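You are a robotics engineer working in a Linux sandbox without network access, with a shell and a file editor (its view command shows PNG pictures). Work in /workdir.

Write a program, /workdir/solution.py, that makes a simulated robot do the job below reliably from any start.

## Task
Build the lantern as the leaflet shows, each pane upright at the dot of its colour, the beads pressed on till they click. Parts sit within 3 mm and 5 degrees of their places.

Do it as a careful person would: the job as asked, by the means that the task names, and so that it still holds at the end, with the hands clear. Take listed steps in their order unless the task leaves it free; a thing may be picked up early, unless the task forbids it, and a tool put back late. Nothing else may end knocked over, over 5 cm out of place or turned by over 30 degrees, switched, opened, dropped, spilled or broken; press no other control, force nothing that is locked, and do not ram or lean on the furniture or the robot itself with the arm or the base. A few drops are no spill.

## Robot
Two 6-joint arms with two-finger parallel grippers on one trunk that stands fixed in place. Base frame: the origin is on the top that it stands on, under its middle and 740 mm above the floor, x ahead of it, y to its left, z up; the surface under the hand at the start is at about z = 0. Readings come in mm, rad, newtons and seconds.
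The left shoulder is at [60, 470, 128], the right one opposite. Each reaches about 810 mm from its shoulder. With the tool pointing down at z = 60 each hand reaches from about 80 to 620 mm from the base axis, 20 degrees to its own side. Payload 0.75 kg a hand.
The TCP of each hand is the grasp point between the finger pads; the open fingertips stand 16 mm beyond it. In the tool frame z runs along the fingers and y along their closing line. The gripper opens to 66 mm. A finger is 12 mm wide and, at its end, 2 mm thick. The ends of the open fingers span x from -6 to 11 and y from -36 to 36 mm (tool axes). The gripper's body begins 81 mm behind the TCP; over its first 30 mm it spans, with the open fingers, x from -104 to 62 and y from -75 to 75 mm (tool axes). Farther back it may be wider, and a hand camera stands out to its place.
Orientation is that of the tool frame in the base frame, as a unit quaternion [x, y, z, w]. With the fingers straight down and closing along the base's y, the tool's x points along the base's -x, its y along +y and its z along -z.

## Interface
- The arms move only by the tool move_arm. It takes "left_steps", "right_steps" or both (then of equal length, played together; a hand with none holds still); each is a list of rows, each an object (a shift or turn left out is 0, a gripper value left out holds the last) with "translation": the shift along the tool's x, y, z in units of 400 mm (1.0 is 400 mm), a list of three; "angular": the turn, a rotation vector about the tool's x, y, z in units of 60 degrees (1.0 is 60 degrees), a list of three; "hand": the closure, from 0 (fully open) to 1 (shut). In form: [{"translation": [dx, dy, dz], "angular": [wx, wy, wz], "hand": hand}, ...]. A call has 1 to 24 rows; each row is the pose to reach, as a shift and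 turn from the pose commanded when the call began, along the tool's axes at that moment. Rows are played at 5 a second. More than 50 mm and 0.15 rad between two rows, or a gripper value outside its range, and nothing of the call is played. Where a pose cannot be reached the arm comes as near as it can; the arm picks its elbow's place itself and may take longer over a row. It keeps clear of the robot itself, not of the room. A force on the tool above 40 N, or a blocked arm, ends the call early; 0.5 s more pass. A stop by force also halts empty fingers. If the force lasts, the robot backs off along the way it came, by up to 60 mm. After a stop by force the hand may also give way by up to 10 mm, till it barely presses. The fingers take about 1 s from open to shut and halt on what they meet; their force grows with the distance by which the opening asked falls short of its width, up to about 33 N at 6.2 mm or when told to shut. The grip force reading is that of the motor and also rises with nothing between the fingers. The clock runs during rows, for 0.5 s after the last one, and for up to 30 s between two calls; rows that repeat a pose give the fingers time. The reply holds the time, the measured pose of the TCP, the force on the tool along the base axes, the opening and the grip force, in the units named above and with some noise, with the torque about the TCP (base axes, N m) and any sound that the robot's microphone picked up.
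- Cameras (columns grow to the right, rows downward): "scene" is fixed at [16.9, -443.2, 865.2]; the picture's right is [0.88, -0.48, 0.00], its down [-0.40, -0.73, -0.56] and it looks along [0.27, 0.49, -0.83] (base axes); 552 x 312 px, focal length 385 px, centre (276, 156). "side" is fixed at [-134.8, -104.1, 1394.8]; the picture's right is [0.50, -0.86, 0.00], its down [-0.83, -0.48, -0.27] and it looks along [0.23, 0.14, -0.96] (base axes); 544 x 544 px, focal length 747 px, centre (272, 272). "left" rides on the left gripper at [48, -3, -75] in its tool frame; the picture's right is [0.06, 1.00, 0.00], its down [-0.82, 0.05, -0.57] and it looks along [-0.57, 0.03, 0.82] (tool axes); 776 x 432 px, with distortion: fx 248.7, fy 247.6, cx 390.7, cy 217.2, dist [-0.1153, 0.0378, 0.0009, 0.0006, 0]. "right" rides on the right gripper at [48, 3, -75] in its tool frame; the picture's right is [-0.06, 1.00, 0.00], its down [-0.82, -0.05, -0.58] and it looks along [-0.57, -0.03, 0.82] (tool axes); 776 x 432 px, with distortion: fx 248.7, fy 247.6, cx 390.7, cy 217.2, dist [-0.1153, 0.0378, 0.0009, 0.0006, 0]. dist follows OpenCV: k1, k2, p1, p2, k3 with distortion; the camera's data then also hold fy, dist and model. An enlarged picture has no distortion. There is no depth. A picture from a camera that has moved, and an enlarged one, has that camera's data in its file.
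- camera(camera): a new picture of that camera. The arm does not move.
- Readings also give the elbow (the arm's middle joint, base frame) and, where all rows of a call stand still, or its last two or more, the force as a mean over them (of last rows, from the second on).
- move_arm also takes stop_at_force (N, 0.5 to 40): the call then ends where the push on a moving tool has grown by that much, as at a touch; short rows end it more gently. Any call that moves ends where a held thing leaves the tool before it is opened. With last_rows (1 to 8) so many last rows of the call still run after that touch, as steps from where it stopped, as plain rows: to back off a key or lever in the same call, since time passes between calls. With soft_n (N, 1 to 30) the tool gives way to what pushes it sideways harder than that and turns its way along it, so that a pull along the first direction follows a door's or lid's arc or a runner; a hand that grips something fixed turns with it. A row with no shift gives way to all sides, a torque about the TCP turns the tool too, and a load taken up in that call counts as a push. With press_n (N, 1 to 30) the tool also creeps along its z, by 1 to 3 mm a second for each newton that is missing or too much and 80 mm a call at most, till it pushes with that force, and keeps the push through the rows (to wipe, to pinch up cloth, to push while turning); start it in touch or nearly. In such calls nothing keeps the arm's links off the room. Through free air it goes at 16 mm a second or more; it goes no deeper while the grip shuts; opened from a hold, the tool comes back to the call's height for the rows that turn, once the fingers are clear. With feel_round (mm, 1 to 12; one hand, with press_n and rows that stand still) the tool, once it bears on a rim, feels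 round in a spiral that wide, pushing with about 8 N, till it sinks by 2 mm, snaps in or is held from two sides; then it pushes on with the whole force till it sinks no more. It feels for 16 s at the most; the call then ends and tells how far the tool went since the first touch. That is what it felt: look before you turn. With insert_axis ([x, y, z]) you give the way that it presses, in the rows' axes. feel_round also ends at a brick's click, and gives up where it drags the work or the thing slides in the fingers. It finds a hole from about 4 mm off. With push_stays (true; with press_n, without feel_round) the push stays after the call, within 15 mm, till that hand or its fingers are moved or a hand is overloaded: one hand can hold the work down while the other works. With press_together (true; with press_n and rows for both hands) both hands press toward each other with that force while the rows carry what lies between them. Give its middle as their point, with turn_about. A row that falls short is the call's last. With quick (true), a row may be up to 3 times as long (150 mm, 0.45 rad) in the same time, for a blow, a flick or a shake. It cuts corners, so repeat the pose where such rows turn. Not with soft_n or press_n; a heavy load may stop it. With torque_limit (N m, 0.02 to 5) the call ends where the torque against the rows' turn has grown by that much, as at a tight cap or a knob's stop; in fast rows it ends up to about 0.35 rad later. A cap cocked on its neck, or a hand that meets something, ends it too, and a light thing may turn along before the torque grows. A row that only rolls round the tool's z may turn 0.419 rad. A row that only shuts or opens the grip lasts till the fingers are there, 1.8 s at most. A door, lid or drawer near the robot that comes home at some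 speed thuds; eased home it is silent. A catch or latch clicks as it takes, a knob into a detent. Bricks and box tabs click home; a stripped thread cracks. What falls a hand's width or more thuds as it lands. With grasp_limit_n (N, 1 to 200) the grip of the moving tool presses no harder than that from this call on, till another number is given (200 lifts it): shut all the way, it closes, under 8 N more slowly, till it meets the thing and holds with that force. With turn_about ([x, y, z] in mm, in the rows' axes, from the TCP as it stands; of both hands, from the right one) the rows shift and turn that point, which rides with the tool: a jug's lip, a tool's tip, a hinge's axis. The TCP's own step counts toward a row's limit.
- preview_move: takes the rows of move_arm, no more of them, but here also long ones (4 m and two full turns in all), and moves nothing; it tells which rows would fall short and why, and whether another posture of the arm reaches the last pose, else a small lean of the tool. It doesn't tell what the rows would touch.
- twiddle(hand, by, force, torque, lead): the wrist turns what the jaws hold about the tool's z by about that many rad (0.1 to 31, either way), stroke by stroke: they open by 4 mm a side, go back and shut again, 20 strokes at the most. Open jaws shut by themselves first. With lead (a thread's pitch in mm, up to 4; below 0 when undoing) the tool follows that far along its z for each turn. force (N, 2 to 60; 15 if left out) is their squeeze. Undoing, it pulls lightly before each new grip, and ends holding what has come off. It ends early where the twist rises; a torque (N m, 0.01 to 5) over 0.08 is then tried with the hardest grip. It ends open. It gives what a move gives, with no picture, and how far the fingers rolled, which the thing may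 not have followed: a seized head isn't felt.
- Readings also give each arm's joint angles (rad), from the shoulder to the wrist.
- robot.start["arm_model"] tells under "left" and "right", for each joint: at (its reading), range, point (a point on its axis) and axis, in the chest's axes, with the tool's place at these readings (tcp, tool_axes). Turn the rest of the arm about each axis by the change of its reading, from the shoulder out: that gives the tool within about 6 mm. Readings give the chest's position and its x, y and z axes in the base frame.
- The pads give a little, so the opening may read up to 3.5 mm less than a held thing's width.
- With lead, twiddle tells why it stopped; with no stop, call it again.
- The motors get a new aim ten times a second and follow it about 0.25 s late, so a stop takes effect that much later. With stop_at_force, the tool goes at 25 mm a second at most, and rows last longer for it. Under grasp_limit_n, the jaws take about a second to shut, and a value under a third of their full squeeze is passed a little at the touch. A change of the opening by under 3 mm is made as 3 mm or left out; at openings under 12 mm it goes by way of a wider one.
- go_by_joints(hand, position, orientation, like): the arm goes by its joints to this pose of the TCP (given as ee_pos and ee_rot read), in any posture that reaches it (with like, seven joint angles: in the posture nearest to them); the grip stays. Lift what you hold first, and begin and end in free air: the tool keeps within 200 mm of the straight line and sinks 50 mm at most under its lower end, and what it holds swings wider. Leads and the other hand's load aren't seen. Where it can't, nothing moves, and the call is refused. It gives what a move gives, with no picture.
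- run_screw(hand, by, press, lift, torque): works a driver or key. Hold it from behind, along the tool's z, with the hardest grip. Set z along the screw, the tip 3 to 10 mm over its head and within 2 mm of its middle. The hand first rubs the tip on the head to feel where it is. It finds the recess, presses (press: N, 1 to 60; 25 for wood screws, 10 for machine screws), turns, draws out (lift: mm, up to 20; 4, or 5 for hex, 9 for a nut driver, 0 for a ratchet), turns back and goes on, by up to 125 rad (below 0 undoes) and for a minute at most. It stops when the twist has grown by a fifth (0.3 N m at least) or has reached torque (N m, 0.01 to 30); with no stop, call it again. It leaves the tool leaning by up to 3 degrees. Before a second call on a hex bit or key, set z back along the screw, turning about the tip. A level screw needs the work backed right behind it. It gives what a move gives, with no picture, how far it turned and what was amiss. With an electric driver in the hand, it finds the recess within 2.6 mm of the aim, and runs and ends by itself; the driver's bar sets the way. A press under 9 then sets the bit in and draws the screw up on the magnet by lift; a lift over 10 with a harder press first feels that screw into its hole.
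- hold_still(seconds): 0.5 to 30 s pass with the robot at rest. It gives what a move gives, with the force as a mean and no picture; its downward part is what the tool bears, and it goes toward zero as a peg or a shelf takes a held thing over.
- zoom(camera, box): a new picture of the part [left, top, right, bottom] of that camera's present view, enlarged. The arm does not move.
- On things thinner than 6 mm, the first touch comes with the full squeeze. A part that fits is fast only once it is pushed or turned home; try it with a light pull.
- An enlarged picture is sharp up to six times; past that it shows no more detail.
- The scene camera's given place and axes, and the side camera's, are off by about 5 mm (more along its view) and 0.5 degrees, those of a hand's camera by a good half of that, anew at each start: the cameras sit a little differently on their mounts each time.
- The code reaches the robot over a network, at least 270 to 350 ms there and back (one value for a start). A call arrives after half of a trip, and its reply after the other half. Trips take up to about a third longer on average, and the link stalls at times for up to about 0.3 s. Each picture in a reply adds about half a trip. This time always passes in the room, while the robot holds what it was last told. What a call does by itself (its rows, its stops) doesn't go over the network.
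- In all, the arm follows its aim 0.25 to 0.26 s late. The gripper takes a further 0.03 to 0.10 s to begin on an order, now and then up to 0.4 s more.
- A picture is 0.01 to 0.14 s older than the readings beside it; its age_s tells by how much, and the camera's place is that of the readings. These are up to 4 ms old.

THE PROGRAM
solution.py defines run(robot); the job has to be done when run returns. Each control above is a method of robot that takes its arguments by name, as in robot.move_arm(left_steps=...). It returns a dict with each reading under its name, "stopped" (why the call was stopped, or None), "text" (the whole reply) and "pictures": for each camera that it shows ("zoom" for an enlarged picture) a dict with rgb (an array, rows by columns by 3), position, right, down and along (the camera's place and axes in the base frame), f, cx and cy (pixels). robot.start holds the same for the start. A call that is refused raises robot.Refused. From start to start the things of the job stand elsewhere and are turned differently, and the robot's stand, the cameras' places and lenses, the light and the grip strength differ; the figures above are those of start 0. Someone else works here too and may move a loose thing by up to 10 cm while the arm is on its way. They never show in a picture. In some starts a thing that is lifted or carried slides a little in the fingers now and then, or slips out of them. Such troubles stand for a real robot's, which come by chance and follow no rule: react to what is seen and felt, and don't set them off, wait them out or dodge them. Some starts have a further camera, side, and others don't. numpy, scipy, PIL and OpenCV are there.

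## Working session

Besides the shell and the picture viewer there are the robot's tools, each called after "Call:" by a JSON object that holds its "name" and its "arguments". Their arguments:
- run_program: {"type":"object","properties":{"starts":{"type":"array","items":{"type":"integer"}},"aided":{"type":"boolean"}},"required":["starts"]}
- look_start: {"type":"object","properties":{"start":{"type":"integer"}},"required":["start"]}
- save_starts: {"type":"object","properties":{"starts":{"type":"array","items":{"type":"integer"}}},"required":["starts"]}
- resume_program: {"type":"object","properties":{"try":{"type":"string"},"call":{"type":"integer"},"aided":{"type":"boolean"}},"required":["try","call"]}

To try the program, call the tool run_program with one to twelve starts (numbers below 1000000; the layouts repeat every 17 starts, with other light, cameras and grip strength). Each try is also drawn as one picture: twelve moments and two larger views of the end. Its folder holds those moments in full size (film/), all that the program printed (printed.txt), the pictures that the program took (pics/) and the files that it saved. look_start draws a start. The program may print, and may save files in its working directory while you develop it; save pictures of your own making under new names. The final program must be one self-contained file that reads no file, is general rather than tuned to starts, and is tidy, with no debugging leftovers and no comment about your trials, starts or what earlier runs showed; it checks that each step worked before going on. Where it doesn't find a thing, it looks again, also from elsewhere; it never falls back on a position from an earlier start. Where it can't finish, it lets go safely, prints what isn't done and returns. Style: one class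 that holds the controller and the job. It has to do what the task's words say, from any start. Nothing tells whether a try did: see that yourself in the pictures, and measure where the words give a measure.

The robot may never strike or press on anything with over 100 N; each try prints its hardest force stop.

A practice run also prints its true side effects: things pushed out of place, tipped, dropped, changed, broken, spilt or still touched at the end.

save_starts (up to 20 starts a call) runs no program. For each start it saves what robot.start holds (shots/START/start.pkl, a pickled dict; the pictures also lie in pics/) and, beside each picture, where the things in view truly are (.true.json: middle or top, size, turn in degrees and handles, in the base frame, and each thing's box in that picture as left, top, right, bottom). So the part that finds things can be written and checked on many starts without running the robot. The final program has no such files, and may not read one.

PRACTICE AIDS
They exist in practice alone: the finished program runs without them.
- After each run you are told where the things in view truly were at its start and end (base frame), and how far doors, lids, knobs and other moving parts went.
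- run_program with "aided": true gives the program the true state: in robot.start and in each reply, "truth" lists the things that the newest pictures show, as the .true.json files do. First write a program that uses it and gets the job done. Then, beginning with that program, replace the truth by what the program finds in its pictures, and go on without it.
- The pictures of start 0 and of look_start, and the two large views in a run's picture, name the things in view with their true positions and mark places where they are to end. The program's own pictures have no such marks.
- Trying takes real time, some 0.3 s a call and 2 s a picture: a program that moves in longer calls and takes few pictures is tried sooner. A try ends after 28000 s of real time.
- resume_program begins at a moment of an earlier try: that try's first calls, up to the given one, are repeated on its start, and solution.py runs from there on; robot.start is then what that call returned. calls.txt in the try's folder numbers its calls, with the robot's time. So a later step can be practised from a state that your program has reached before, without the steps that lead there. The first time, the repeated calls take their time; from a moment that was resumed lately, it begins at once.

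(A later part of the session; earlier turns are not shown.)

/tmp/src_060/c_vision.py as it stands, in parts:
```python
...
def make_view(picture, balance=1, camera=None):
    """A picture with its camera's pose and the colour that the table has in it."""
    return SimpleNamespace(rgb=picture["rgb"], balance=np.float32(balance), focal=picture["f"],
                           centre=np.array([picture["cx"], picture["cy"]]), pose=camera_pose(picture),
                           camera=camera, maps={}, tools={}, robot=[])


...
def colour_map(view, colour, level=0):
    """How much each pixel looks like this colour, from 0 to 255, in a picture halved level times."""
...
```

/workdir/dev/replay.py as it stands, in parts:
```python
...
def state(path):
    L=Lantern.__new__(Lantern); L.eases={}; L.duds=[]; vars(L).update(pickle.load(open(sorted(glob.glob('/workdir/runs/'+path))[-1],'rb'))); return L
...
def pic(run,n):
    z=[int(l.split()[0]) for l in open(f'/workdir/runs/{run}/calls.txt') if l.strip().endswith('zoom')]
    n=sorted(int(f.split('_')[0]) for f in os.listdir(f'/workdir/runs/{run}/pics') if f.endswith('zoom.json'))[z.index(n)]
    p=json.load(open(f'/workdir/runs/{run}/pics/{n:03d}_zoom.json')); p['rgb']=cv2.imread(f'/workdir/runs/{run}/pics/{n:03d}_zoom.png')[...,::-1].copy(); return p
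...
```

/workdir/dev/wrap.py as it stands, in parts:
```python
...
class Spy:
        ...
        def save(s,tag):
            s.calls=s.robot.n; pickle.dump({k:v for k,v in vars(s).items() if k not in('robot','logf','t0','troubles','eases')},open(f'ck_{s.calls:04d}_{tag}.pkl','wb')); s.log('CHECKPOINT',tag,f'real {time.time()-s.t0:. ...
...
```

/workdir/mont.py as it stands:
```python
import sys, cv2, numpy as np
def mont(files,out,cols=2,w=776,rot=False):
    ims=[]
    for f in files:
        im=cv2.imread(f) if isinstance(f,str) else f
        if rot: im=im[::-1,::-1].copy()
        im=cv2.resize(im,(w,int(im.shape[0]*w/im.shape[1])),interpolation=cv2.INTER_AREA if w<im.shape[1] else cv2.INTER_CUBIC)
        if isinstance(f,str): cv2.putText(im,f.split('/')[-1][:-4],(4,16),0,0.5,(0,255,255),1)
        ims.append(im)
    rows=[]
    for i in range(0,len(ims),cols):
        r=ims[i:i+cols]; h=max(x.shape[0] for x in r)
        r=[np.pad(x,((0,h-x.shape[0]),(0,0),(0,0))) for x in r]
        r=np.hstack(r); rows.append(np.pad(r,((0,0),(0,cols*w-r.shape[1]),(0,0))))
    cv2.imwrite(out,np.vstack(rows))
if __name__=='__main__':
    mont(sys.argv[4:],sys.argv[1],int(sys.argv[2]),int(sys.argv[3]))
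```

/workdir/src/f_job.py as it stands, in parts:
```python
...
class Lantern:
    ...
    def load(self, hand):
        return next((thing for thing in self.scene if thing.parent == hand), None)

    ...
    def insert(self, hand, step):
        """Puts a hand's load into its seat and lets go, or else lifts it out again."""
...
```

View /workdir/m1.png

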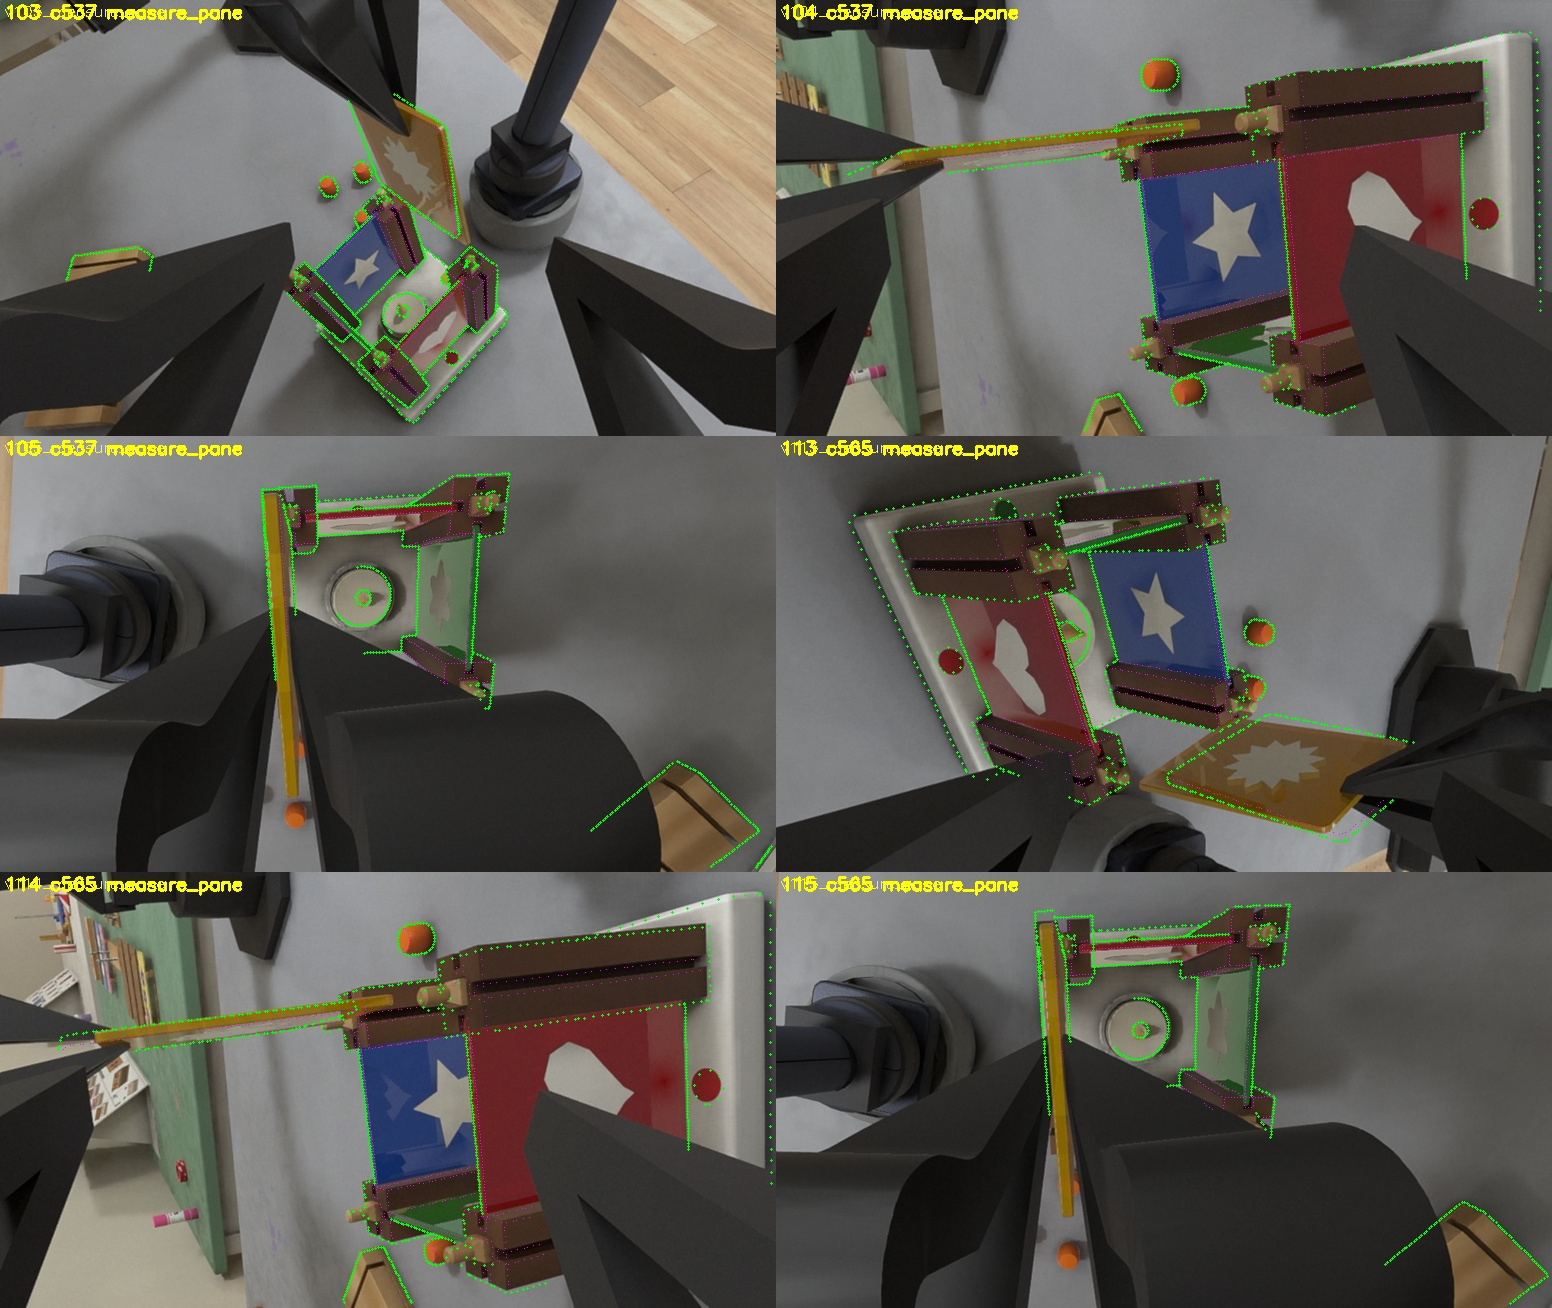

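```bash
cd /workdir/dev; grep zoom ../runs/063_start158/calls.txt | awk '$1>=528 && $1<=700 {printf "%s ",$1}'; cat > /tmp/y1.py <<'E'
import sys; sys.path.insert(0,'/workdir/dev')
from replay import *
run='063_start158'; L=state(run+'/ck_0527*'); print(L.balance)
z=[int(l.split()[0]) for l in open(f'/workdir/runs/{run}/calls.txt') if l.strip().endswith('zoom')]
rows=[]
for end in (537,565,763):
    ns=[n for n in z if n<=end][-3:]
    n=ns[0]; p=pic(run,n); v=make_view(p,L.balance['left']); m=colour_map(v,'yellow')
    rows.append(np.hstack([p['rgb'][...,::-1],cv2.cvtColor(m,cv2.COLOR_GRAY2BGR)])); print(ns)
    hsv=cv2.cvtColor(cv2.GaussianBlur(v.rgb/v.balance,(0,0),.8),cv2.COLOR_RGB2HSV); np.save(f'/tmp/hsv{end}.npy',hsv)
cv2.imwrite('/workdir/m1.png',np.vstack(rows))
h=np.load('/tmp/hsv565.npy'); print([h[y,x].round(2).tolist() for x,y in ((420,340),(480,295),(560,365),(580,320))])
h=np.load('/tmp/hsv537.npy'); print([h[y,x].round(2).tolist() for x,y in ((370,130),(440,150),(440,205),(430,125))])
E
python3 /tmp/y1.py
```

```text
534 536 537 542 544 546 548 551 553 555 561 564 565 570 572 574 576 579 581 583 588 590 591 594 609 611 612 616 627 629 630 632 633 644 645 656 657 668 669 671 672 682 683 691 694 695 {'left': array([140., 131., 130.], dtype=float32), 'right': array([162., 159., 162.], dtype=float32), 'scene': array([153., 150., 151.], dtype=float32)}
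[534, 536, 537]
[561, 564, 565]
[760, 762, 763]
[[35.369998931884766, 0.5699999928474426, 0.800000011920929], [31.510000228881836, 0.47999998927116394, 0.800000011920929], [36.459999084472656, 0.800000011920929, 0.8299999833106995], [33.88999938964844, 0.6200000047683716, 0.7799999713897705]]
[[30.420000076293945, 0.4099999964237213, 0.9399999976158142], [36.65999984741211, 0.7599999904632568, 0.8399999737739563], [34.90999984741211, 0.33000001311302185, 1.0800000429153442], [35.54999923706055, 0.6600000262260437, 0.8999999761581421]]
```

View /workdir/m1.png

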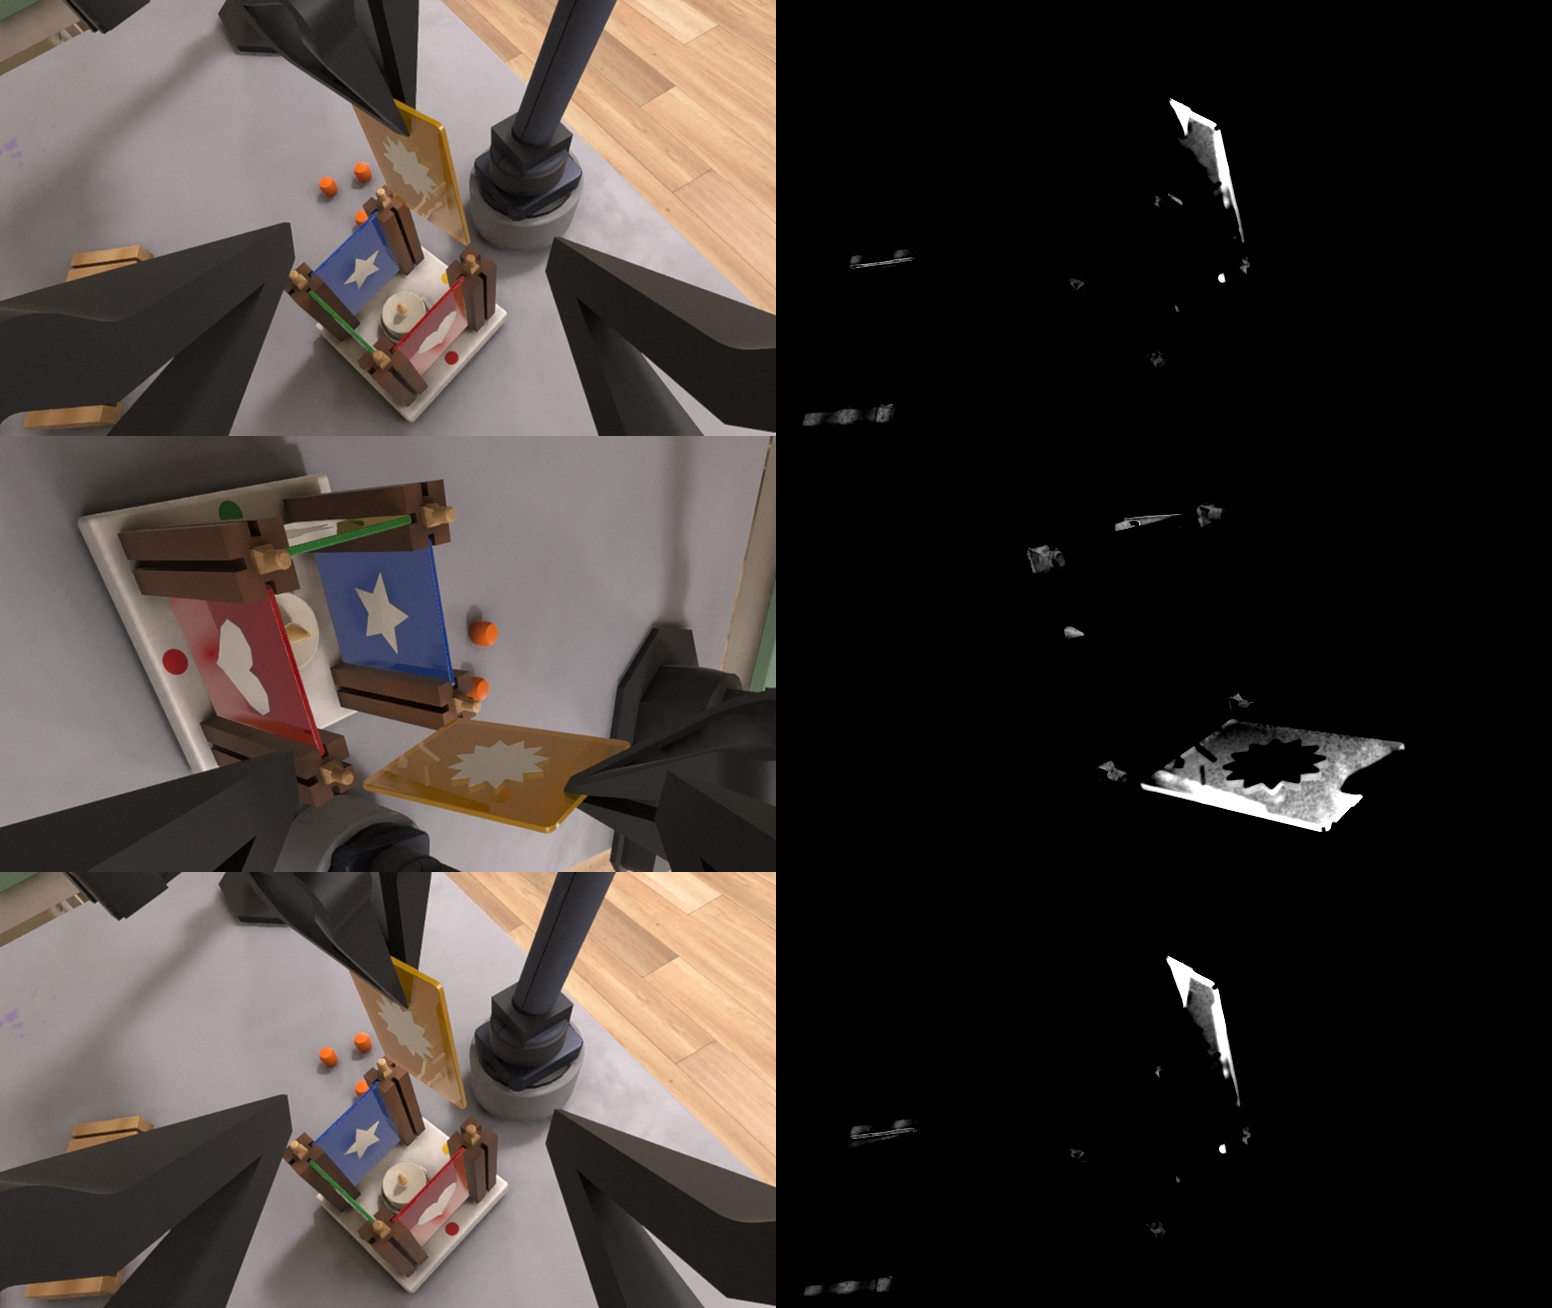

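```bash
cd /workdir/dev; cat meas2.py | head -60; echo ----; cat slid.py | head -50; ls ../runs/063_start158/ck* | xargs -n1 basename | tr '\n' ' '
```

```text
import sys; sys.path.insert(0,'/workdir/dev'); sys.path.insert(0,'/workdir')
from vis0 import *
import json
from mont import mont
log,pics=loadlog('runs/004_start0/')
def ld(n):
    p=json.load(open(n+'.json')); p['rgb']=cv2.imread(n+'.png')[...,::-1].copy(); return p
def job(ps,make,dims,free,Ts,R=60,err=[0,0.095,0.04]):
    V=[]
    for p,T in zip(ps,Ts):
        Tc=campose(p); T2=Tc
        if p['position'][2]<800:
            c=tf(Tc,np.array([0,-3,89.])); T2=pert(Tc,np.r_[0,0,0,err],c)
        T2=shift_search(p,T2,make(**dims),T,[],R); V.append([p,Tc,Tc@inv(T2)@T])
    d=fit_dims(V,make,dims,free); d=fit_dims(V,make,d,free,(3,3,3,2,2))
    for (p,Tc,To),T in zip(V,Ts):
        E=T@inv(To); c=tf(Tc,np.array([0,-3,89.])); print('  tcp err',(tf(E,c)-c).round(1),np.degrees(logr(E[:3,:3])).round(2))
    return [overlay(p,Tc,make(**d),To,s=1) for p,Tc,To in V]
P=lambda x,y,a,z=0:pose(rz(np.radians(a)),(x,y,z))
BASE.update(h=19.5,dot=52.5,rs=112,ri=19.5,ro=23.4,rh=5,bev=3,tz=123)
ims=job([pics[1],pics[2],pics[3],ld('runs/002_start0/pics/009_zoom'),ld('runs/002_start0/pics/006_zoom')],base_shape,BASE,[k for k in BASE if k not in('half','top')],[P(320,52,156)]*5)[2:3]
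z7=ld('runs/002_start0/pics/007_zoom')
ims+=job([pics[5],pics[6],z7,z7,pics[3]],post_shape,POST,['L','g','gd','b'],[P(344,208,-125)]*3+[P(268,280,59),P(344,208,-125)],90)[:3]
ims+=job([pics[9],pics[10],ld('runs/002_start0/pics/008_zoom')],roof_shape,ROOF,['t','pitch','b','k','kh','top','kt'],[P(357,515,36)]*3)[:2]
ims+=job([pics[7],pics[8]],light_shape,LIGHT,['H','c','fr','fz'],[P(261,355,0)]*2,90)
ims+=job([pics[11],pics[12]],bead_shape,BEAD,['rt','ct','rb','cb'],[P(86,-159,0),P(193,-39,0)],90,[0,0,0])
ims+=job([pics[13],pics[14],pics[15]],pane_shape,PANE,['w','t','r'],[P(228,-263,-5,6)]*3,60,[0,0,0])[:2]
mont(ims,'m1.png',3,660)
----
from replay import *
CASES=[('038_start52',318),('038_start52',342),('038_start52',381),('038_start52',407),('038_start56',200),('038_start54',143)]
def case(run,n):
    L=state(f'{run}/ck_{n:04d}_trouble*')
    for t in L.scene: vars(t).setdefault('rest',np.eye(4))
    thing=next(t for t in L.scene if t.parent in HANDS); h=thing.parent
    z=[int(l.split()[0]) for l in open(f'/workdir/runs/{run}/calls.txt') if l.strip().endswith('zoom')]
    z=[i for i in z if i<=n][-3:]
    shots=[shot(L,run,z[0],OTHER[h]),shot(L,run,z[1],OTHER[h]),shot(L,run,z[2],h)]
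    return L,thing,shots
if __name__=='__main__':
    ims=[]
    for run,n in CASES:
        L,thing,shots=case(run,n); views=[L.view(s) for s in shots]; before=thing.local
        print([round(L.fit_part(thing,views,d).share,2) for d in (0.25,1,5)])
        ok=L.measure(thing,views,(1,5)); print(run,n,ok,W(thing.local@inv(before)), W(inv(before)@thing.local))
        col=thing.shape.colours[0]
        ims.append(np.hstack([draw(v,[thing],L.scene,170) for v in views[1:]]+[cv2.cvtColor(colour_map(views[1],col),cv2.COLOR_GRAY2BGR)]))
    cv2.imwrite('/workdir/m1.png',cv2.resize(np.vstack(ims),None,fx=.75,fy=.75,interpolation=cv2.INTER_AREA))
ck_0069_survey.pkl ck_0077_took_light.pkl ck_0086_lined.pkl ck_0109_fit_light.pkl ck_0123_took_post.pkl ck_0132_lined.pkl ck_0157_fit_post.pkl ck_0167_took_post.pkl ck_0176_lined.pkl ck_0203_fit_post.pkl ck_0213_took_post.pkl ck_0221_lined.pkl ck_0251_fit_post.pkl ck_0260_took_post.pkl ck_0268_lined.pkl ck_0293_fit_post.pkl ck_0304_took_pane.pkl ck_0313_lined.pkl ck_0350_fit_pane.pkl ck_0361_took_pane.pkl ck_0371_lined.pkl ck_0398_fit_pane.pkl ck_0410_took_pane.pkl ck_0418_lined.pkl ck_0438_handed.pkl ck_0459_handed.pkl ck_0476_handed.pkl ck_0486_lined.pkl ck_0515_fit_pane.pkl ck_0527_took_pane.pkl ck_0537_trouble.pkl ck_0556_recovered.pkl ck_0565_trouble.pkl ck_0584_recovered.pkl ck_0602_handed.pkl ck_0622_handed.pkl ck_0630_lined.pkl ck_0695_trouble.pkl ck_0715_recovered.pkl ck_0734_handed.pkl ck_0755_handed.pkl ck_0763_trouble.pkl ck_0782_recovered.pkl ck_0789_trouble.pkl ck_0807_recovered.pkl ck_0822_handed.pkl ck_0842_handed.pkl ck_0852_trouble.pkl ck_0870_recovered.pkl ck_0877_lined.pkl ck_0937_handed.pkl ck_0955_handed.pkl ck_0961_set.pkl 
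```

```bash
cd /workdir && ls && ls dev && wc -l src/* && cat src/b_shapes.py
```

```text
dev
m1.png
m2.png
m3.png
mont.py
pics
runs
shots
solution.py
src
start0
truth_all.txt
__pycache__
assemble.py
before_again.py
cal1.py
cal2.py
cal3.py
cal4.py
cal5.py
cal6.py
collect.py
collect_cal.py
data.py
drop.py
dry.py
evalcal.py
evalfar.py
evalfit.py
evalsight.py
evalstock.py
fake.py
fallen.py
lb
lg
lib0.py
meas1.py
meas2.py
mem.sh
noway.py
patch.py
plan.py
plot.py
recal.py
replay.py
rs
sides.py
simcal.py
slid.py
stat_bead.py
stat_bead2.py
stat_enter.py
stat_light.py
stat_slide.py
stub.py
t13.py
t54.py
t64.py
t64b.py
traces.py
vis0.py
wrap.py
      0 src/__pycache__
    127 src/a_head.py
    213 src/b_shapes.py
    324 src/c_vision.py
     46 src/d_calib.py
    168 src/e_body.py
   1165 src/f_job.py
   2043 totalwc: src/__pycache__: Is a directory
```

```bash
cd /workdir && cat src/c_vision.py
```

```text
from b_shapes import *
#<<<

# ---------------------------------------------------------------- pictures

def camera_pose(picture):
    return frame([picture["right"], picture["down"], picture["along"]], picture["position"])


def make_view(picture, balance=1, camera=None):
    """A picture with its camera's pose and the colour that the table has in it."""
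    return SimpleNamespace(rgb=picture["rgb"], balance=np.float32(balance), focal=picture["f"],
                           centre=np.array([picture["cx"], picture["cy"]]), pose=camera_pose(picture),
                           camera=camera, maps={}, tools={}, robot=[])


def table_grey(picture):
    """The colour of the bare table, which is most of what lies between the arms."""
    view = make_view(picture)
    pixels = project(view, np.array(list(itertools.product(range(0, 450, 10), range(-450, 450, 10), [0]))))
    colours = sample(view.rgb, pixels[None, inside(view, pixels)])[0]
    top, low = colours.max(axis=1), colours.min(axis=1)
    return np.median(colours[(top > 60) & (top - low < 0.25 * top)], axis=0)


def unclipped(view, hue, saturation):
    """A picture relative to the table's colour. Where it is overexposed, it is taken to be a little
    brighter still if that brings it nearer to this hue and saturation."""
    rgb, rows = view.rgb / view.balance, np.any(view.rgb > 250, axis=2)
    tint = cv2.cvtColor(np.float32([[(hue, saturation, 1)]]), cv2.COLOR_HSV2RGB)[0]
    raised = np.minimum(tint * np.max(rgb[rows] / tint, axis=1, keepdims=True), 1.16 * rgb[rows])
    rgb[rows] = np.where(view.rgb[rows] > 250, raised, rgb[rows])
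    return rgb


def colour_map(view, colour, level=0):
    """How much each pixel looks like this colour, from 0 to 255, in a picture halved level times."""
    if (colour, level) in view.maps:
        return view.maps[colour, level]
    if level:
        likeness = cv2.pyrDown(colour_map(view, colour, level - 1))
    elif colour == "dot":
        likeness = np.max([colour_map(view, name) for name in PANE_COLOURS], axis=0)
    else:
        middle, play = COLOURS[colour][:2]
        pale, vivid, dark, bright = np.log(np.float32(COLOURS[colour][2:]))
        smooth = cv2.GaussianBlur(unclipped(view, middle, min(np.exp((pale + vivid) / 2), 0.7)), (0, 0), 0.8)
        hue, *others = cv2.split(cv2.cvtColor(smooth, cv2.COLOR_RGB2HSV))
        saturation, value = np.log(others[0] + 0.003), np.log(others[1] + 0.003)
        margins = [(play - np.abs(np.abs(np.abs(hue - middle) - 180) - 180)) / 6,
                   np.minimum(saturation - pale, vivid - saturation) / 0.35,
                   np.minimum(value - dark, bright - value) / 0.45]
        likeness = (255 * np.clip(0.5 + np.minimum.reduce(margins), 0, 1)).astype(np.uint8)
    view.maps[colour, level] = likeness
    return likeness


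def project(view, points):
    local = apply(inv(view.pose), points)
    return view.centre + view.focal * local[..., :2] / np.maximum(local[..., 2:], 1.0)


def inside(view, pixels, rim=4):
    return np.all((pixels > rim) & (pixels < np.array(view.rgb.shape[1::-1]) - rim), axis=-1)


def sample(image, pixels):
    """An image's values at a two-dimensional array of pixel places."""
    places = (pixels - 0.5).astype(np.float32)
    return np.float32(cv2.remap(image, places, None, cv2.INTER_LINEAR, borderMode=cv2.BORDER_REPLICATE))


def hidden(points, eye, pose, boxes, own=False):
    """Which points these boxes hide from the eye. A box doesn't hide its own skin."""
    back = inv(pose)
    start = apply(back, points)[:, None]
    way = apply(back, eye) - start + 1e-9
    cuts = (boxes[:, 0] + 0.3 - start) / way, (boxes[:, 1] - 0.3 - start) / way
    hit = np.maximum(np.minimum(*cuts).max(axis=2), 0) < np.minimum(np.maximum(*cuts).min(axis=2), 1)
    if own:
        hit &= ~np.all((start > boxes[:, 0] - 0.3) & (start < boxes[:, 1] + 0.3), axis=2)
    return hit.any(axis=1)


def pose_of(thing, tools=None):
    """Where a thing is. It stands on the table, rides on another thing or is in a hand."""
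    if thing.parent is None:
        return thing.local
    return (tools[thing.parent] if thing.parent in HANDS else pose_of(thing.parent, tools)) @ thing.local


def thinned(items, most):
    return items[np.linspace(0, len(items) - 1, min(len(items), most)).astype(int)]


def outline(view, thing, scene, most=300):
    """Points along those edges of a thing that the view should show."""
    pose, eye, rows = pose_of(thing, view.tools), view.pose[:3, 3], thing.shape.edges
    sight = apply(inv(pose), eye) - rows[:, :3]
    front, other = np.sum(sight * rows[:, 6:9], axis=1) > 0, np.sum(sight * rows[:, 9:12], axis=1) > 0
    index = np.flatnonzero(np.where(rows[:, 15] > 0, front | other, front ^ other))
    ends = project(view, apply(pose, rows[index, :6].reshape(-1, 2, 3)))
    lengths = np.minimum(np.linalg.norm(ends[:, 1] - ends[:, 0], axis=1), 1200) / 3 + 1e-9
    places = np.interp(np.arange(0.5, lengths.sum()), np.r_[0, np.cumsum(lengths)], np.arange(len(index) + 1))
    index, part = index[places.astype(int)], places[:, None] % 1
    points = apply(pose, rows[index, :3] * (1 - part) + rows[index, 3:6] * part)
    keep = thinned(np.flatnonzero(inside(view, project(view, points))), 3 * most // 2)
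    keep = keep[~hidden(points[keep], eye, pose, thing.shape.boxes, own=True)]
    for solid in view.robot + [(pose_of(t, view.tools), t.shape.boxes) for t in scene if t is not thing]:
        keep = keep[~hidden(points[keep], eye, *solid)]
    keep = thinned(keep, 3 * most // 4)
    index, points = index[keep], points[keep]
    pixels = project(view, points)
    along = unit(project(view, points + 0.1 * unit(rows[index, 3:6] - rows[index, :3]) @ pose[:3, :3].T) - pixels)
    normals = along[:, ::-1] * (-1, 1)
    outward = np.sum(normals * (project(view, points + 0.1 * rows[index, 12:15] @ pose[:3, :3].T) - pixels), axis=1)
    painted = np.all(rows[index, 6:9] == rows[index, 9:12], axis=1)
    return SimpleNamespace(view=view, thing=thing, points=points, pixels=pixels,
                           normals=normals * np.where(outward < 0, -1, 1)[:, None], colours=thing.shape.colours[index],
                           outer=((front ^ other)[index] | painted) & np.any(rows[index, 12:15] != 0, axis=1))


def colour_step(line, moves, level, reach):
    """How much of their colour lies inside and outside the points of an outline, for each of
    several ways to move them. The picture is halved level times."""
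    pixels = (line.pixels + moves - 0.5) / 2 ** level + 0.5
    sides = np.zeros((2,) + moves.shape[:2])
    for colour in np.unique(line.colours):
        image, rows = colour_map(line.view, colour, level), line.colours == colour
        sides[:, :, rows] = [sample(image, pixels[:, rows] + side * reach * line.normals[rows]) for side in (-1, 1)]
    return sides / 255


def edge_candidates(line, reach, count=3):
    """The offsets in pixels of the clearest edges across each point, and how well each would do."""
    steps = np.arange(-reach - 3, reach + 3.1, 0.5)
    across = line.pixels[:, None] + steps[:, None] * line.normals[:, None]
    along = line.normals[:, None, ::-1] * (-1, 1)
    profile = np.mean([sample(line.view.rgb, across + side * along) for side in (-1.5, 0, 1.5)], axis=0)
    profile /= line.view.balance
    slope = np.linalg.norm(gaussian_filter1d(profile, 1.4, axis=1, order=1), axis=2)
    slope /= profile.mean(axis=2) + 0.3
    middle = slope[:, 1:-1]
    peaks = middle * ((middle > slope[:, :-2]) & (middle >= slope[:, 2:]) & (np.abs(steps[1:-1]) <= reach))
    best = np.argsort(-peaks, axis=1)[:, :count]
    before, peak, after = (np.take_along_axis(slope, best + i, axis=1) for i in range(3))
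    offsets = steps[best + 1] + 0.25 * np.clip((before - after) / np.minimum(before - 2 * peak + after, -1e-9), -1, 1)
    within = colour_step(line, offsets.T[..., None] * line.normals, 0, 2.5)[0].T
    return offsets, np.clip(np.take_along_axis(peaks, best, axis=1) / 0.025 - 0.2, 0, 1) * (0.25 + 0.75 * within)


# ---------------------------------------------------------------- fitting

WRIST = 200.0       # from the TCP back to the point that the hand turns about


def loose(subject, play, moved=np.eye(4)):
    """An unknown: a thing, a view or a hand whose pose may be off by a play, and which may have been
    moved already. A play is six standard deviations, of shifts and turns in the carrier's axes."""
    return SimpleNamespace(subject=subject, play=play, moved=untwist(moved) / np.maximum(play, 1e-9))


def is_view(subject):
    return hasattr(subject, "rgb")


def rides_on(thing, carrier):
    return thing is carrier or (thing.parent not in (None,) + HANDS and rides_on(thing.parent, carrier))


def pivot(subject, view):
    """The frame in which a play is meant."""
    if is_view(subject):
        return subject.pose
    if subject in HANDS:
        return view.tools[subject] @ shift(z=-WRIST)
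    carrier = pose_of(subject, view.tools) @ inv(subject.local)
    return carrier if subject.parent in HANDS else carrier @ shift(*subject.local[:3, 3])


def nudge(unknown, step, views):
    """Moves an unknown by a step in units of its play."""
    subject = unknown.subject
    unknown.moved = unknown.moved + step
    for view in views if subject in HANDS else views[:1]:
        about = pivot(subject, view)
        move = about @ twist(step * unknown.play) @ inv(about)
        if is_view(subject):
            subject.pose = move @ subject.pose
        elif subject in HANDS:
            view.tools[subject] = move @ view.tools[subject]
            view.pose = move @ view.pose if view.camera == subject else view.pose
        else:
            pose = pose_of(subject, view.tools)
            subject.local = subject.local @ inv(pose) @ move @ pose


def sense(subject, line):
    """Whether an outline moves with something (1), against it (-1) or not at all."""
    if subject in HANDS:
        return (line.thing.parent == subject) - (line.view.camera == subject)
    return -1 if subject is line.view else int(rides_on(line.thing, subject))


def pixel_slopes(line, unknowns):
    """How the pixels of an outline move with each unknown, per unit of its play."""
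    slopes = np.zeros((len(line.points), 2, len(unknowns), 6))
    for i, unknown in enumerate(unknowns):
        if sense(unknown.subject, line):
            about = pivot(unknown.subject, line.view)
            axes = about[:3, :3].T[:, None] * sense(unknown.subject, line)
            turned = np.cross(axes, line.points - about[:3, 3])
            moves = np.concatenate([np.broadcast_to(axes, turned.shape), turned]) * unknown.play[:, None, None]
            slopes[:, :, i] = np.moveaxis(project(line.view, line.points + 1e-3 * moves) - line.pixels, 0, -1) * 1e3
    return slopes.reshape(len(line.points), 2, 6 * len(unknowns))


def outlines(views, carriers, scene, most):
    """The outlines of some things and of what rides on them."""
    things = [t for t in scene if any(rides_on(t, carrier) for carrier in carriers)]
    lines = [outline(view, thing, scene, most) for view in views for thing in things]
    return [line for line in lines if line.outer.sum() > 3]


def seek(views, unknown, scene, width=1.0, things=None):
    """Moves one unknown, within its play times width, to where its outlines, or those of these
    things, best part the colours. Returns how well they then do, from 0 to 1."""
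    lines = [line for line in outlines(views, things or [unknown.subject], scene, 120) if sense(unknown.subject, line)]
    if not lines:
        return 0.0
    slopes = [pixel_slopes(line, [unknown]) * width for line in lines]
    across = np.vstack([np.einsum("np,npk->nk", line.normals, s) for line, s in zip(lines, slopes)])
    spread, ways = np.linalg.eigh(across.T @ across / len(across))
    spread = np.sqrt(np.maximum(spread, 1e-9))
    rng = np.random.default_rng(0)
    tries = np.vstack([np.zeros(6), rng.normal(0, 1.3, (900, 6))])
    top = int(np.clip(np.log2(spread[-1] / 3), 1, 4))
    for level in [top] + list(range(top, 0, -1)) + [1]:
        gain = sum(np.subtract(*colour_step(line, np.moveaxis(s @ tries.T, -1, 0), level, 1.2)) @ line.outer
                   for line, s in zip(lines, slopes)) / sum(line.outer.sum() for line in lines)
        order = np.argsort(0.003 * np.sum(tries ** 2, axis=1) - gain)
        best = tries[order[:12]]
        jitter = rng.normal(size=(300, 6)) * np.minimum(0.5, 0.6 * 2 ** level / spread) * rng.uniform(0.2, 1, (300, 1))
        tries = np.vstack([best, best[np.arange(300) % 12] + jitter @ ways.T])
    nudge(unknown, best[0] * width, views)
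    return float(gain[order[0]])


def refine(views, unknowns, scene, things=None, firm=1.0, reaches=(6, 3, 2)):
    """Fits the unknowns to the edges in the views, holding them by firm times their play to where
    they began. Returns, for each thing, the share of its outline that was found and the number of
    points looked at."""
    shares = collections.defaultdict(lambda: (0.0, 0))
    for reach in reaches:
        lines = outlines(views, things or [unknown.subject for unknown in unknowns], scene, 300)
        if not lines:
            return shares
        slopes = np.vstack([np.einsum("np,npk->nk", line.normals, pixel_slopes(line, unknowns)) for line in lines])
        offsets, merits = map(np.vstack, zip(*(edge_candidates(line, reach) for line in lines)))
        moved = np.concatenate([unknown.moved for unknown in unknowns])
        step, rows = np.zeros_like(moved), np.arange(len(slopes))
        for scale in np.geomspace(reach, max(0.6, reach / 4), 6):
            weights = merits * np.exp(-0.5 * ((offsets - (slopes @ step)[:, None]) / scale) ** 2)
            choice = weights.argmax(axis=1)
            weighted = slopes.T * weights[rows, choice] * (firm / max(1.0, scale)) ** 2
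            step = np.linalg.solve(weighted @ slopes + np.eye(len(step)), weighted @ offsets[rows, choice] - moved)
        for unknown, six in zip(unknowns, step.reshape(-1, 6)):
            nudge(unknown, six, views)
    found = (merits * (np.abs(offsets - (slopes @ step)[:, None]) < 1.2)).max(axis=1) > 0.35
    owners = np.concatenate([np.where(line.outer, id(line.thing), 0) for line in lines])
    shares.update({owner: (found[owners == owner].mean(), np.sum(owners == owner)) for owner in set(owners)})
    return shares


def fit(views, unknown, scene, widths, things=None):
    """Seeks one unknown at these widths in turn and then refines it. Returns how well it parts the
    colours, and what refine returns."""
    gains = [seek(views, unknown, scene, width, things) for width in widths]
    return gains[-1], refine(views, [loose(unknown.subject, unknown.play * widths[-1])], scene, things)


# ---------------------------------------------------------------- finding things on the table

CELL = 4.0
GRID_FROM, GRID_SIZE = np.array([-260.0, -760.0]), (270, 380)


def evidence(views, colour, z, known):
    """A map of the plane at height z: how much the views agree on this colour there."""
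    if (colour, z) not in known:
        total = weight = 0
        rows, columns = np.ogrid[:GRID_SIZE[1], :GRID_SIZE[0]]
        flags = cv2.INTER_LINEAR | cv2.WARP_INVERSE_MAP
        for view in views:
            rays = inv(view.pose)[:3] @ [[CELL, 0, GRID_FROM[0]], [0, CELL, GRID_FROM[1]], [0, 0, z], [0, 0, 1]]
            lens = np.array([[view.focal, 0, view.centre[0] - 0.5], [0, view.focal, view.centre[1] - 0.5], [0, 0, 1]])
            ahead = rays[2, 0] * columns + rays[2, 1] * rows + rays[2, 2] > 50
            found, free = (cv2.warpPerspective(image, lens @ rays, GRID_SIZE, flags=flags) / 255
                           for image in (colour_map(view, colour), 255 - colour_map(view, "robot")))
            total, weight = total + found * ahead, weight + np.maximum(found, free) * ahead
        known[colour, z] = (total / (weight + 0.2 + 0.08 * len(views))).astype(np.float32)
    return known[colour, z]


def likely_places(views, form, known, scene):
    """Poses for a shape on the table, the likeliest first, that leave room for what is in the
    scene by the time that each is asked for."""
    turns = turn(Z, np.arange(0, 360 / form.symmetry, 15 if form.symmetry > 1 else 10) * DEG)
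    scores = np.zeros((len(turns),) + GRID_SIZE[::-1], np.float32)
    for score, turned in zip(scores, turns):
        for weight, colour, points in form.signs:
            for x, y, z in apply(turned, points):
                found, moved = evidence(views, colour, round(z), known), np.c_[np.eye(2), (-x / CELL, -y / CELL)]
                score += weight / len(points) * cv2.warpAffine(found, moved, GRID_SIZE)
    best, radius = scores.max(axis=0), np.abs(form.boxes[0, :, :2]).min()
    while True:
        for thing in scene:
            if thing.parent is None:
                foot = cv2.convexHull(np.int32((apply(thing.local, thing.shape.cloud)[:, :2] - GRID_FROM) / CELL + 0.5))
                cv2.fillConvexPoly(best, foot, -9)
                cv2.polylines(best, [foot], True, -9, int(1.2 * radius / CELL) + 1)
        row, column = np.unravel_index(best.argmax(), best.shape)
        cv2.circle(best, (int(column), int(row)), int(max(20, 0.8 * np.abs(form.boxes[0, :, :2]).max()) / CELL), -9, -1)
        yield shift(*GRID_FROM + CELL * np.array([column, row])) @ turns[scores[:, row, column].argmax()]
```

```bash
cd /workdir && cat dev/slid.py dev/replay.py; ls runs/063_start158 | head -80
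```

```text
from replay import *
CASES=[('038_start52',318),('038_start52',342),('038_start52',381),('038_start52',407),('038_start56',200),('038_start54',143)]
def case(run,n):
    L=state(f'{run}/ck_{n:04d}_trouble*')
    for t in L.scene: vars(t).setdefault('rest',np.eye(4))
    thing=next(t for t in L.scene if t.parent in HANDS); h=thing.parent
    z=[int(l.split()[0]) for l in open(f'/workdir/runs/{run}/calls.txt') if l.strip().endswith('zoom')]
    z=[i for i in z if i<=n][-3:]
    shots=[shot(L,run,z[0],OTHER[h]),shot(L,run,z[1],OTHER[h]),shot(L,run,z[2],h)]
    return L,thing,shots
if __name__=='__main__':
    ims=[]
    for run,n in CASES:
        L,thing,shots=case(run,n); views=[L.view(s) for s in shots]; before=thing.local
        print([round(L.fit_part(thing,views,d).share,2) for d in (0.25,1,5)])
        ok=L.measure(thing,views,(1,5)); print(run,n,ok,W(thing.local@inv(before)), W(inv(before)@thing.local))
        col=thing.shape.colours[0]
        ims.append(np.hstack([draw(v,[thing],L.scene,170) for v in views[1:]]+[cv2.cvtColor(colour_map(views[1],col),cv2.COLOR_GRAY2BGR)]))
    cv2.imwrite('/workdir/m1.png',cv2.resize(np.vstack(ims),None,fx=.75,fy=.75,interpolation=cv2.INTER_AREA))
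import sys,pickle,glob,time; sys.path[:0]=['/workdir/src','/workdir/dev','/workdir']
import f_job as M
from f_job import *
from mont import mont
from wrap import where
np.set_printoptions(precision=2,suppress=True,linewidth=200)
W=lambda P:where(M,P)
def state(path):
    L=Lantern.__new__(Lantern); L.eases={}; L.duds=[]; vars(L).update(pickle.load(open(sorted(glob.glob('/workdir/runs/'+path))[-1],'rb'))); return L
def bgr(v,k=120): return np.clip((v.rgb/v.balance if hasattr(v,'rgb') else v.image)*k,0,255).astype(np.uint8)[...,::-1].copy()
def draw(v,things,scene=None,k=120):
    im=bgr(v,k)
    for t in things:
        l=outline(v,t,scene or things,300)
        for (x,y),o in zip(l.pixels,l.outer): cv2.circle(im,(int(x),int(y)),1 if o else 0,(0,255,0) if o else (255,0,255),-1)
    return im
import json,os
def pic(run,n):
    z=[int(l.split()[0]) for l in open(f'/workdir/runs/{run}/calls.txt') if l.strip().endswith('zoom')]
    n=sorted(int(f.split('_')[0]) for f in os.listdir(f'/workdir/runs/{run}/pics') if f.endswith('zoom.json'))[z.index(n)]
    p=json.load(open(f'/workdir/runs/{run}/pics/{n:03d}_zoom.json')); p['rgb']=cv2.imread(f'/workdir/runs/{run}/pics/{n:03d}_zoom.png')[...,::-1].copy(); return p
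def shot(L,run,n,cam,angles=None):
    p=pic(run,n); a={h:arm_angles(L.nominal[h],L.reading(h)) for h in HANDS}; a.update(angles or {})
    a[cam]=arm_angles(L.nominal[cam],camera_pose(p)@inv(L.nominal[cam].camera))
    return SimpleNamespace(camera=cam,picture=p,gaps={h:L.gap(h) for h in HANDS},angles=a)
calls.txt
ck_0069_survey.pkl
ck_0077_took_light.pkl
ck_0086_lined.pkl
ck_0109_fit_light.pkl
ck_0123_took_post.pkl
ck_0132_lined.pkl
ck_0157_fit_post.pkl
ck_0167_took_post.pkl
ck_0176_lined.pkl
ck_0203_fit_post.pkl
ck_0213_took_post.pkl
ck_0221_lined.pkl
ck_0251_fit_post.pkl
ck_0260_took_post.pkl
ck_0268_lined.pkl
ck_0293_fit_post.pkl
ck_0304_took_pane.pkl
ck_0313_lined.pkl
ck_0350_fit_pane.pkl
ck_0361_took_pane.pkl
ck_0371_lined.pkl
ck_0398_fit_pane.pkl
ck_0410_took_pane.pkl
ck_0418_lined.pkl
ck_0438_handed.pkl
ck_0459_handed.pkl
ck_0476_handed.pkl
ck_0486_lined.pkl
ck_0515_fit_pane.pkl
ck_0527_took_pane.pkl
ck_0537_trouble.pkl
ck_0556_recovered.pkl
ck_0565_trouble.pkl
ck_0584_recovered.pkl
ck_0602_handed.pkl
ck_0622_handed.pkl
ck_0630_lined.pkl
ck_0695_trouble.pkl
ck_0715_recovered.pkl
ck_0734_handed.pkl
ck_0755_handed.pkl
ck_0763_trouble.pkl
ck_0782_recovered.pkl
ck_0789_trouble.pkl
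ck_0807_recovered.pkl
ck_0822_handed.pkl
ck_0842_handed.pkl
ck_0852_trouble.pkl
ck_0870_recovered.pkl
ck_0877_lined.pkl
ck_0937_handed.pkl
ck_0955_handed.pkl
ck_0961_set.pkl
film
film.png
log.txt
pics
printed.txt
solution.py
v001_locate_light.jpg
v002_measure_light.jpg
v003_measure_light.jpg
v004_measure_light.jpg
v005_measure_light.jpg
v006_measure_light.jpg
v007_measure_light.jpg
v008_measure_light.jpg
v009_measure_light.jpg
v010_measure_light.jpg
v011_locate_post.jpg
v012_measure_post.jpg
v013_measure_post.jpg
v014_measure_post.jpg
v015_measure_post.jpg
v016_measure_post.jpg
v017_measure_post.jpg
v018_measure_post.jpg
v019_measure_post.jpg
v020_measure_post.jpg
```

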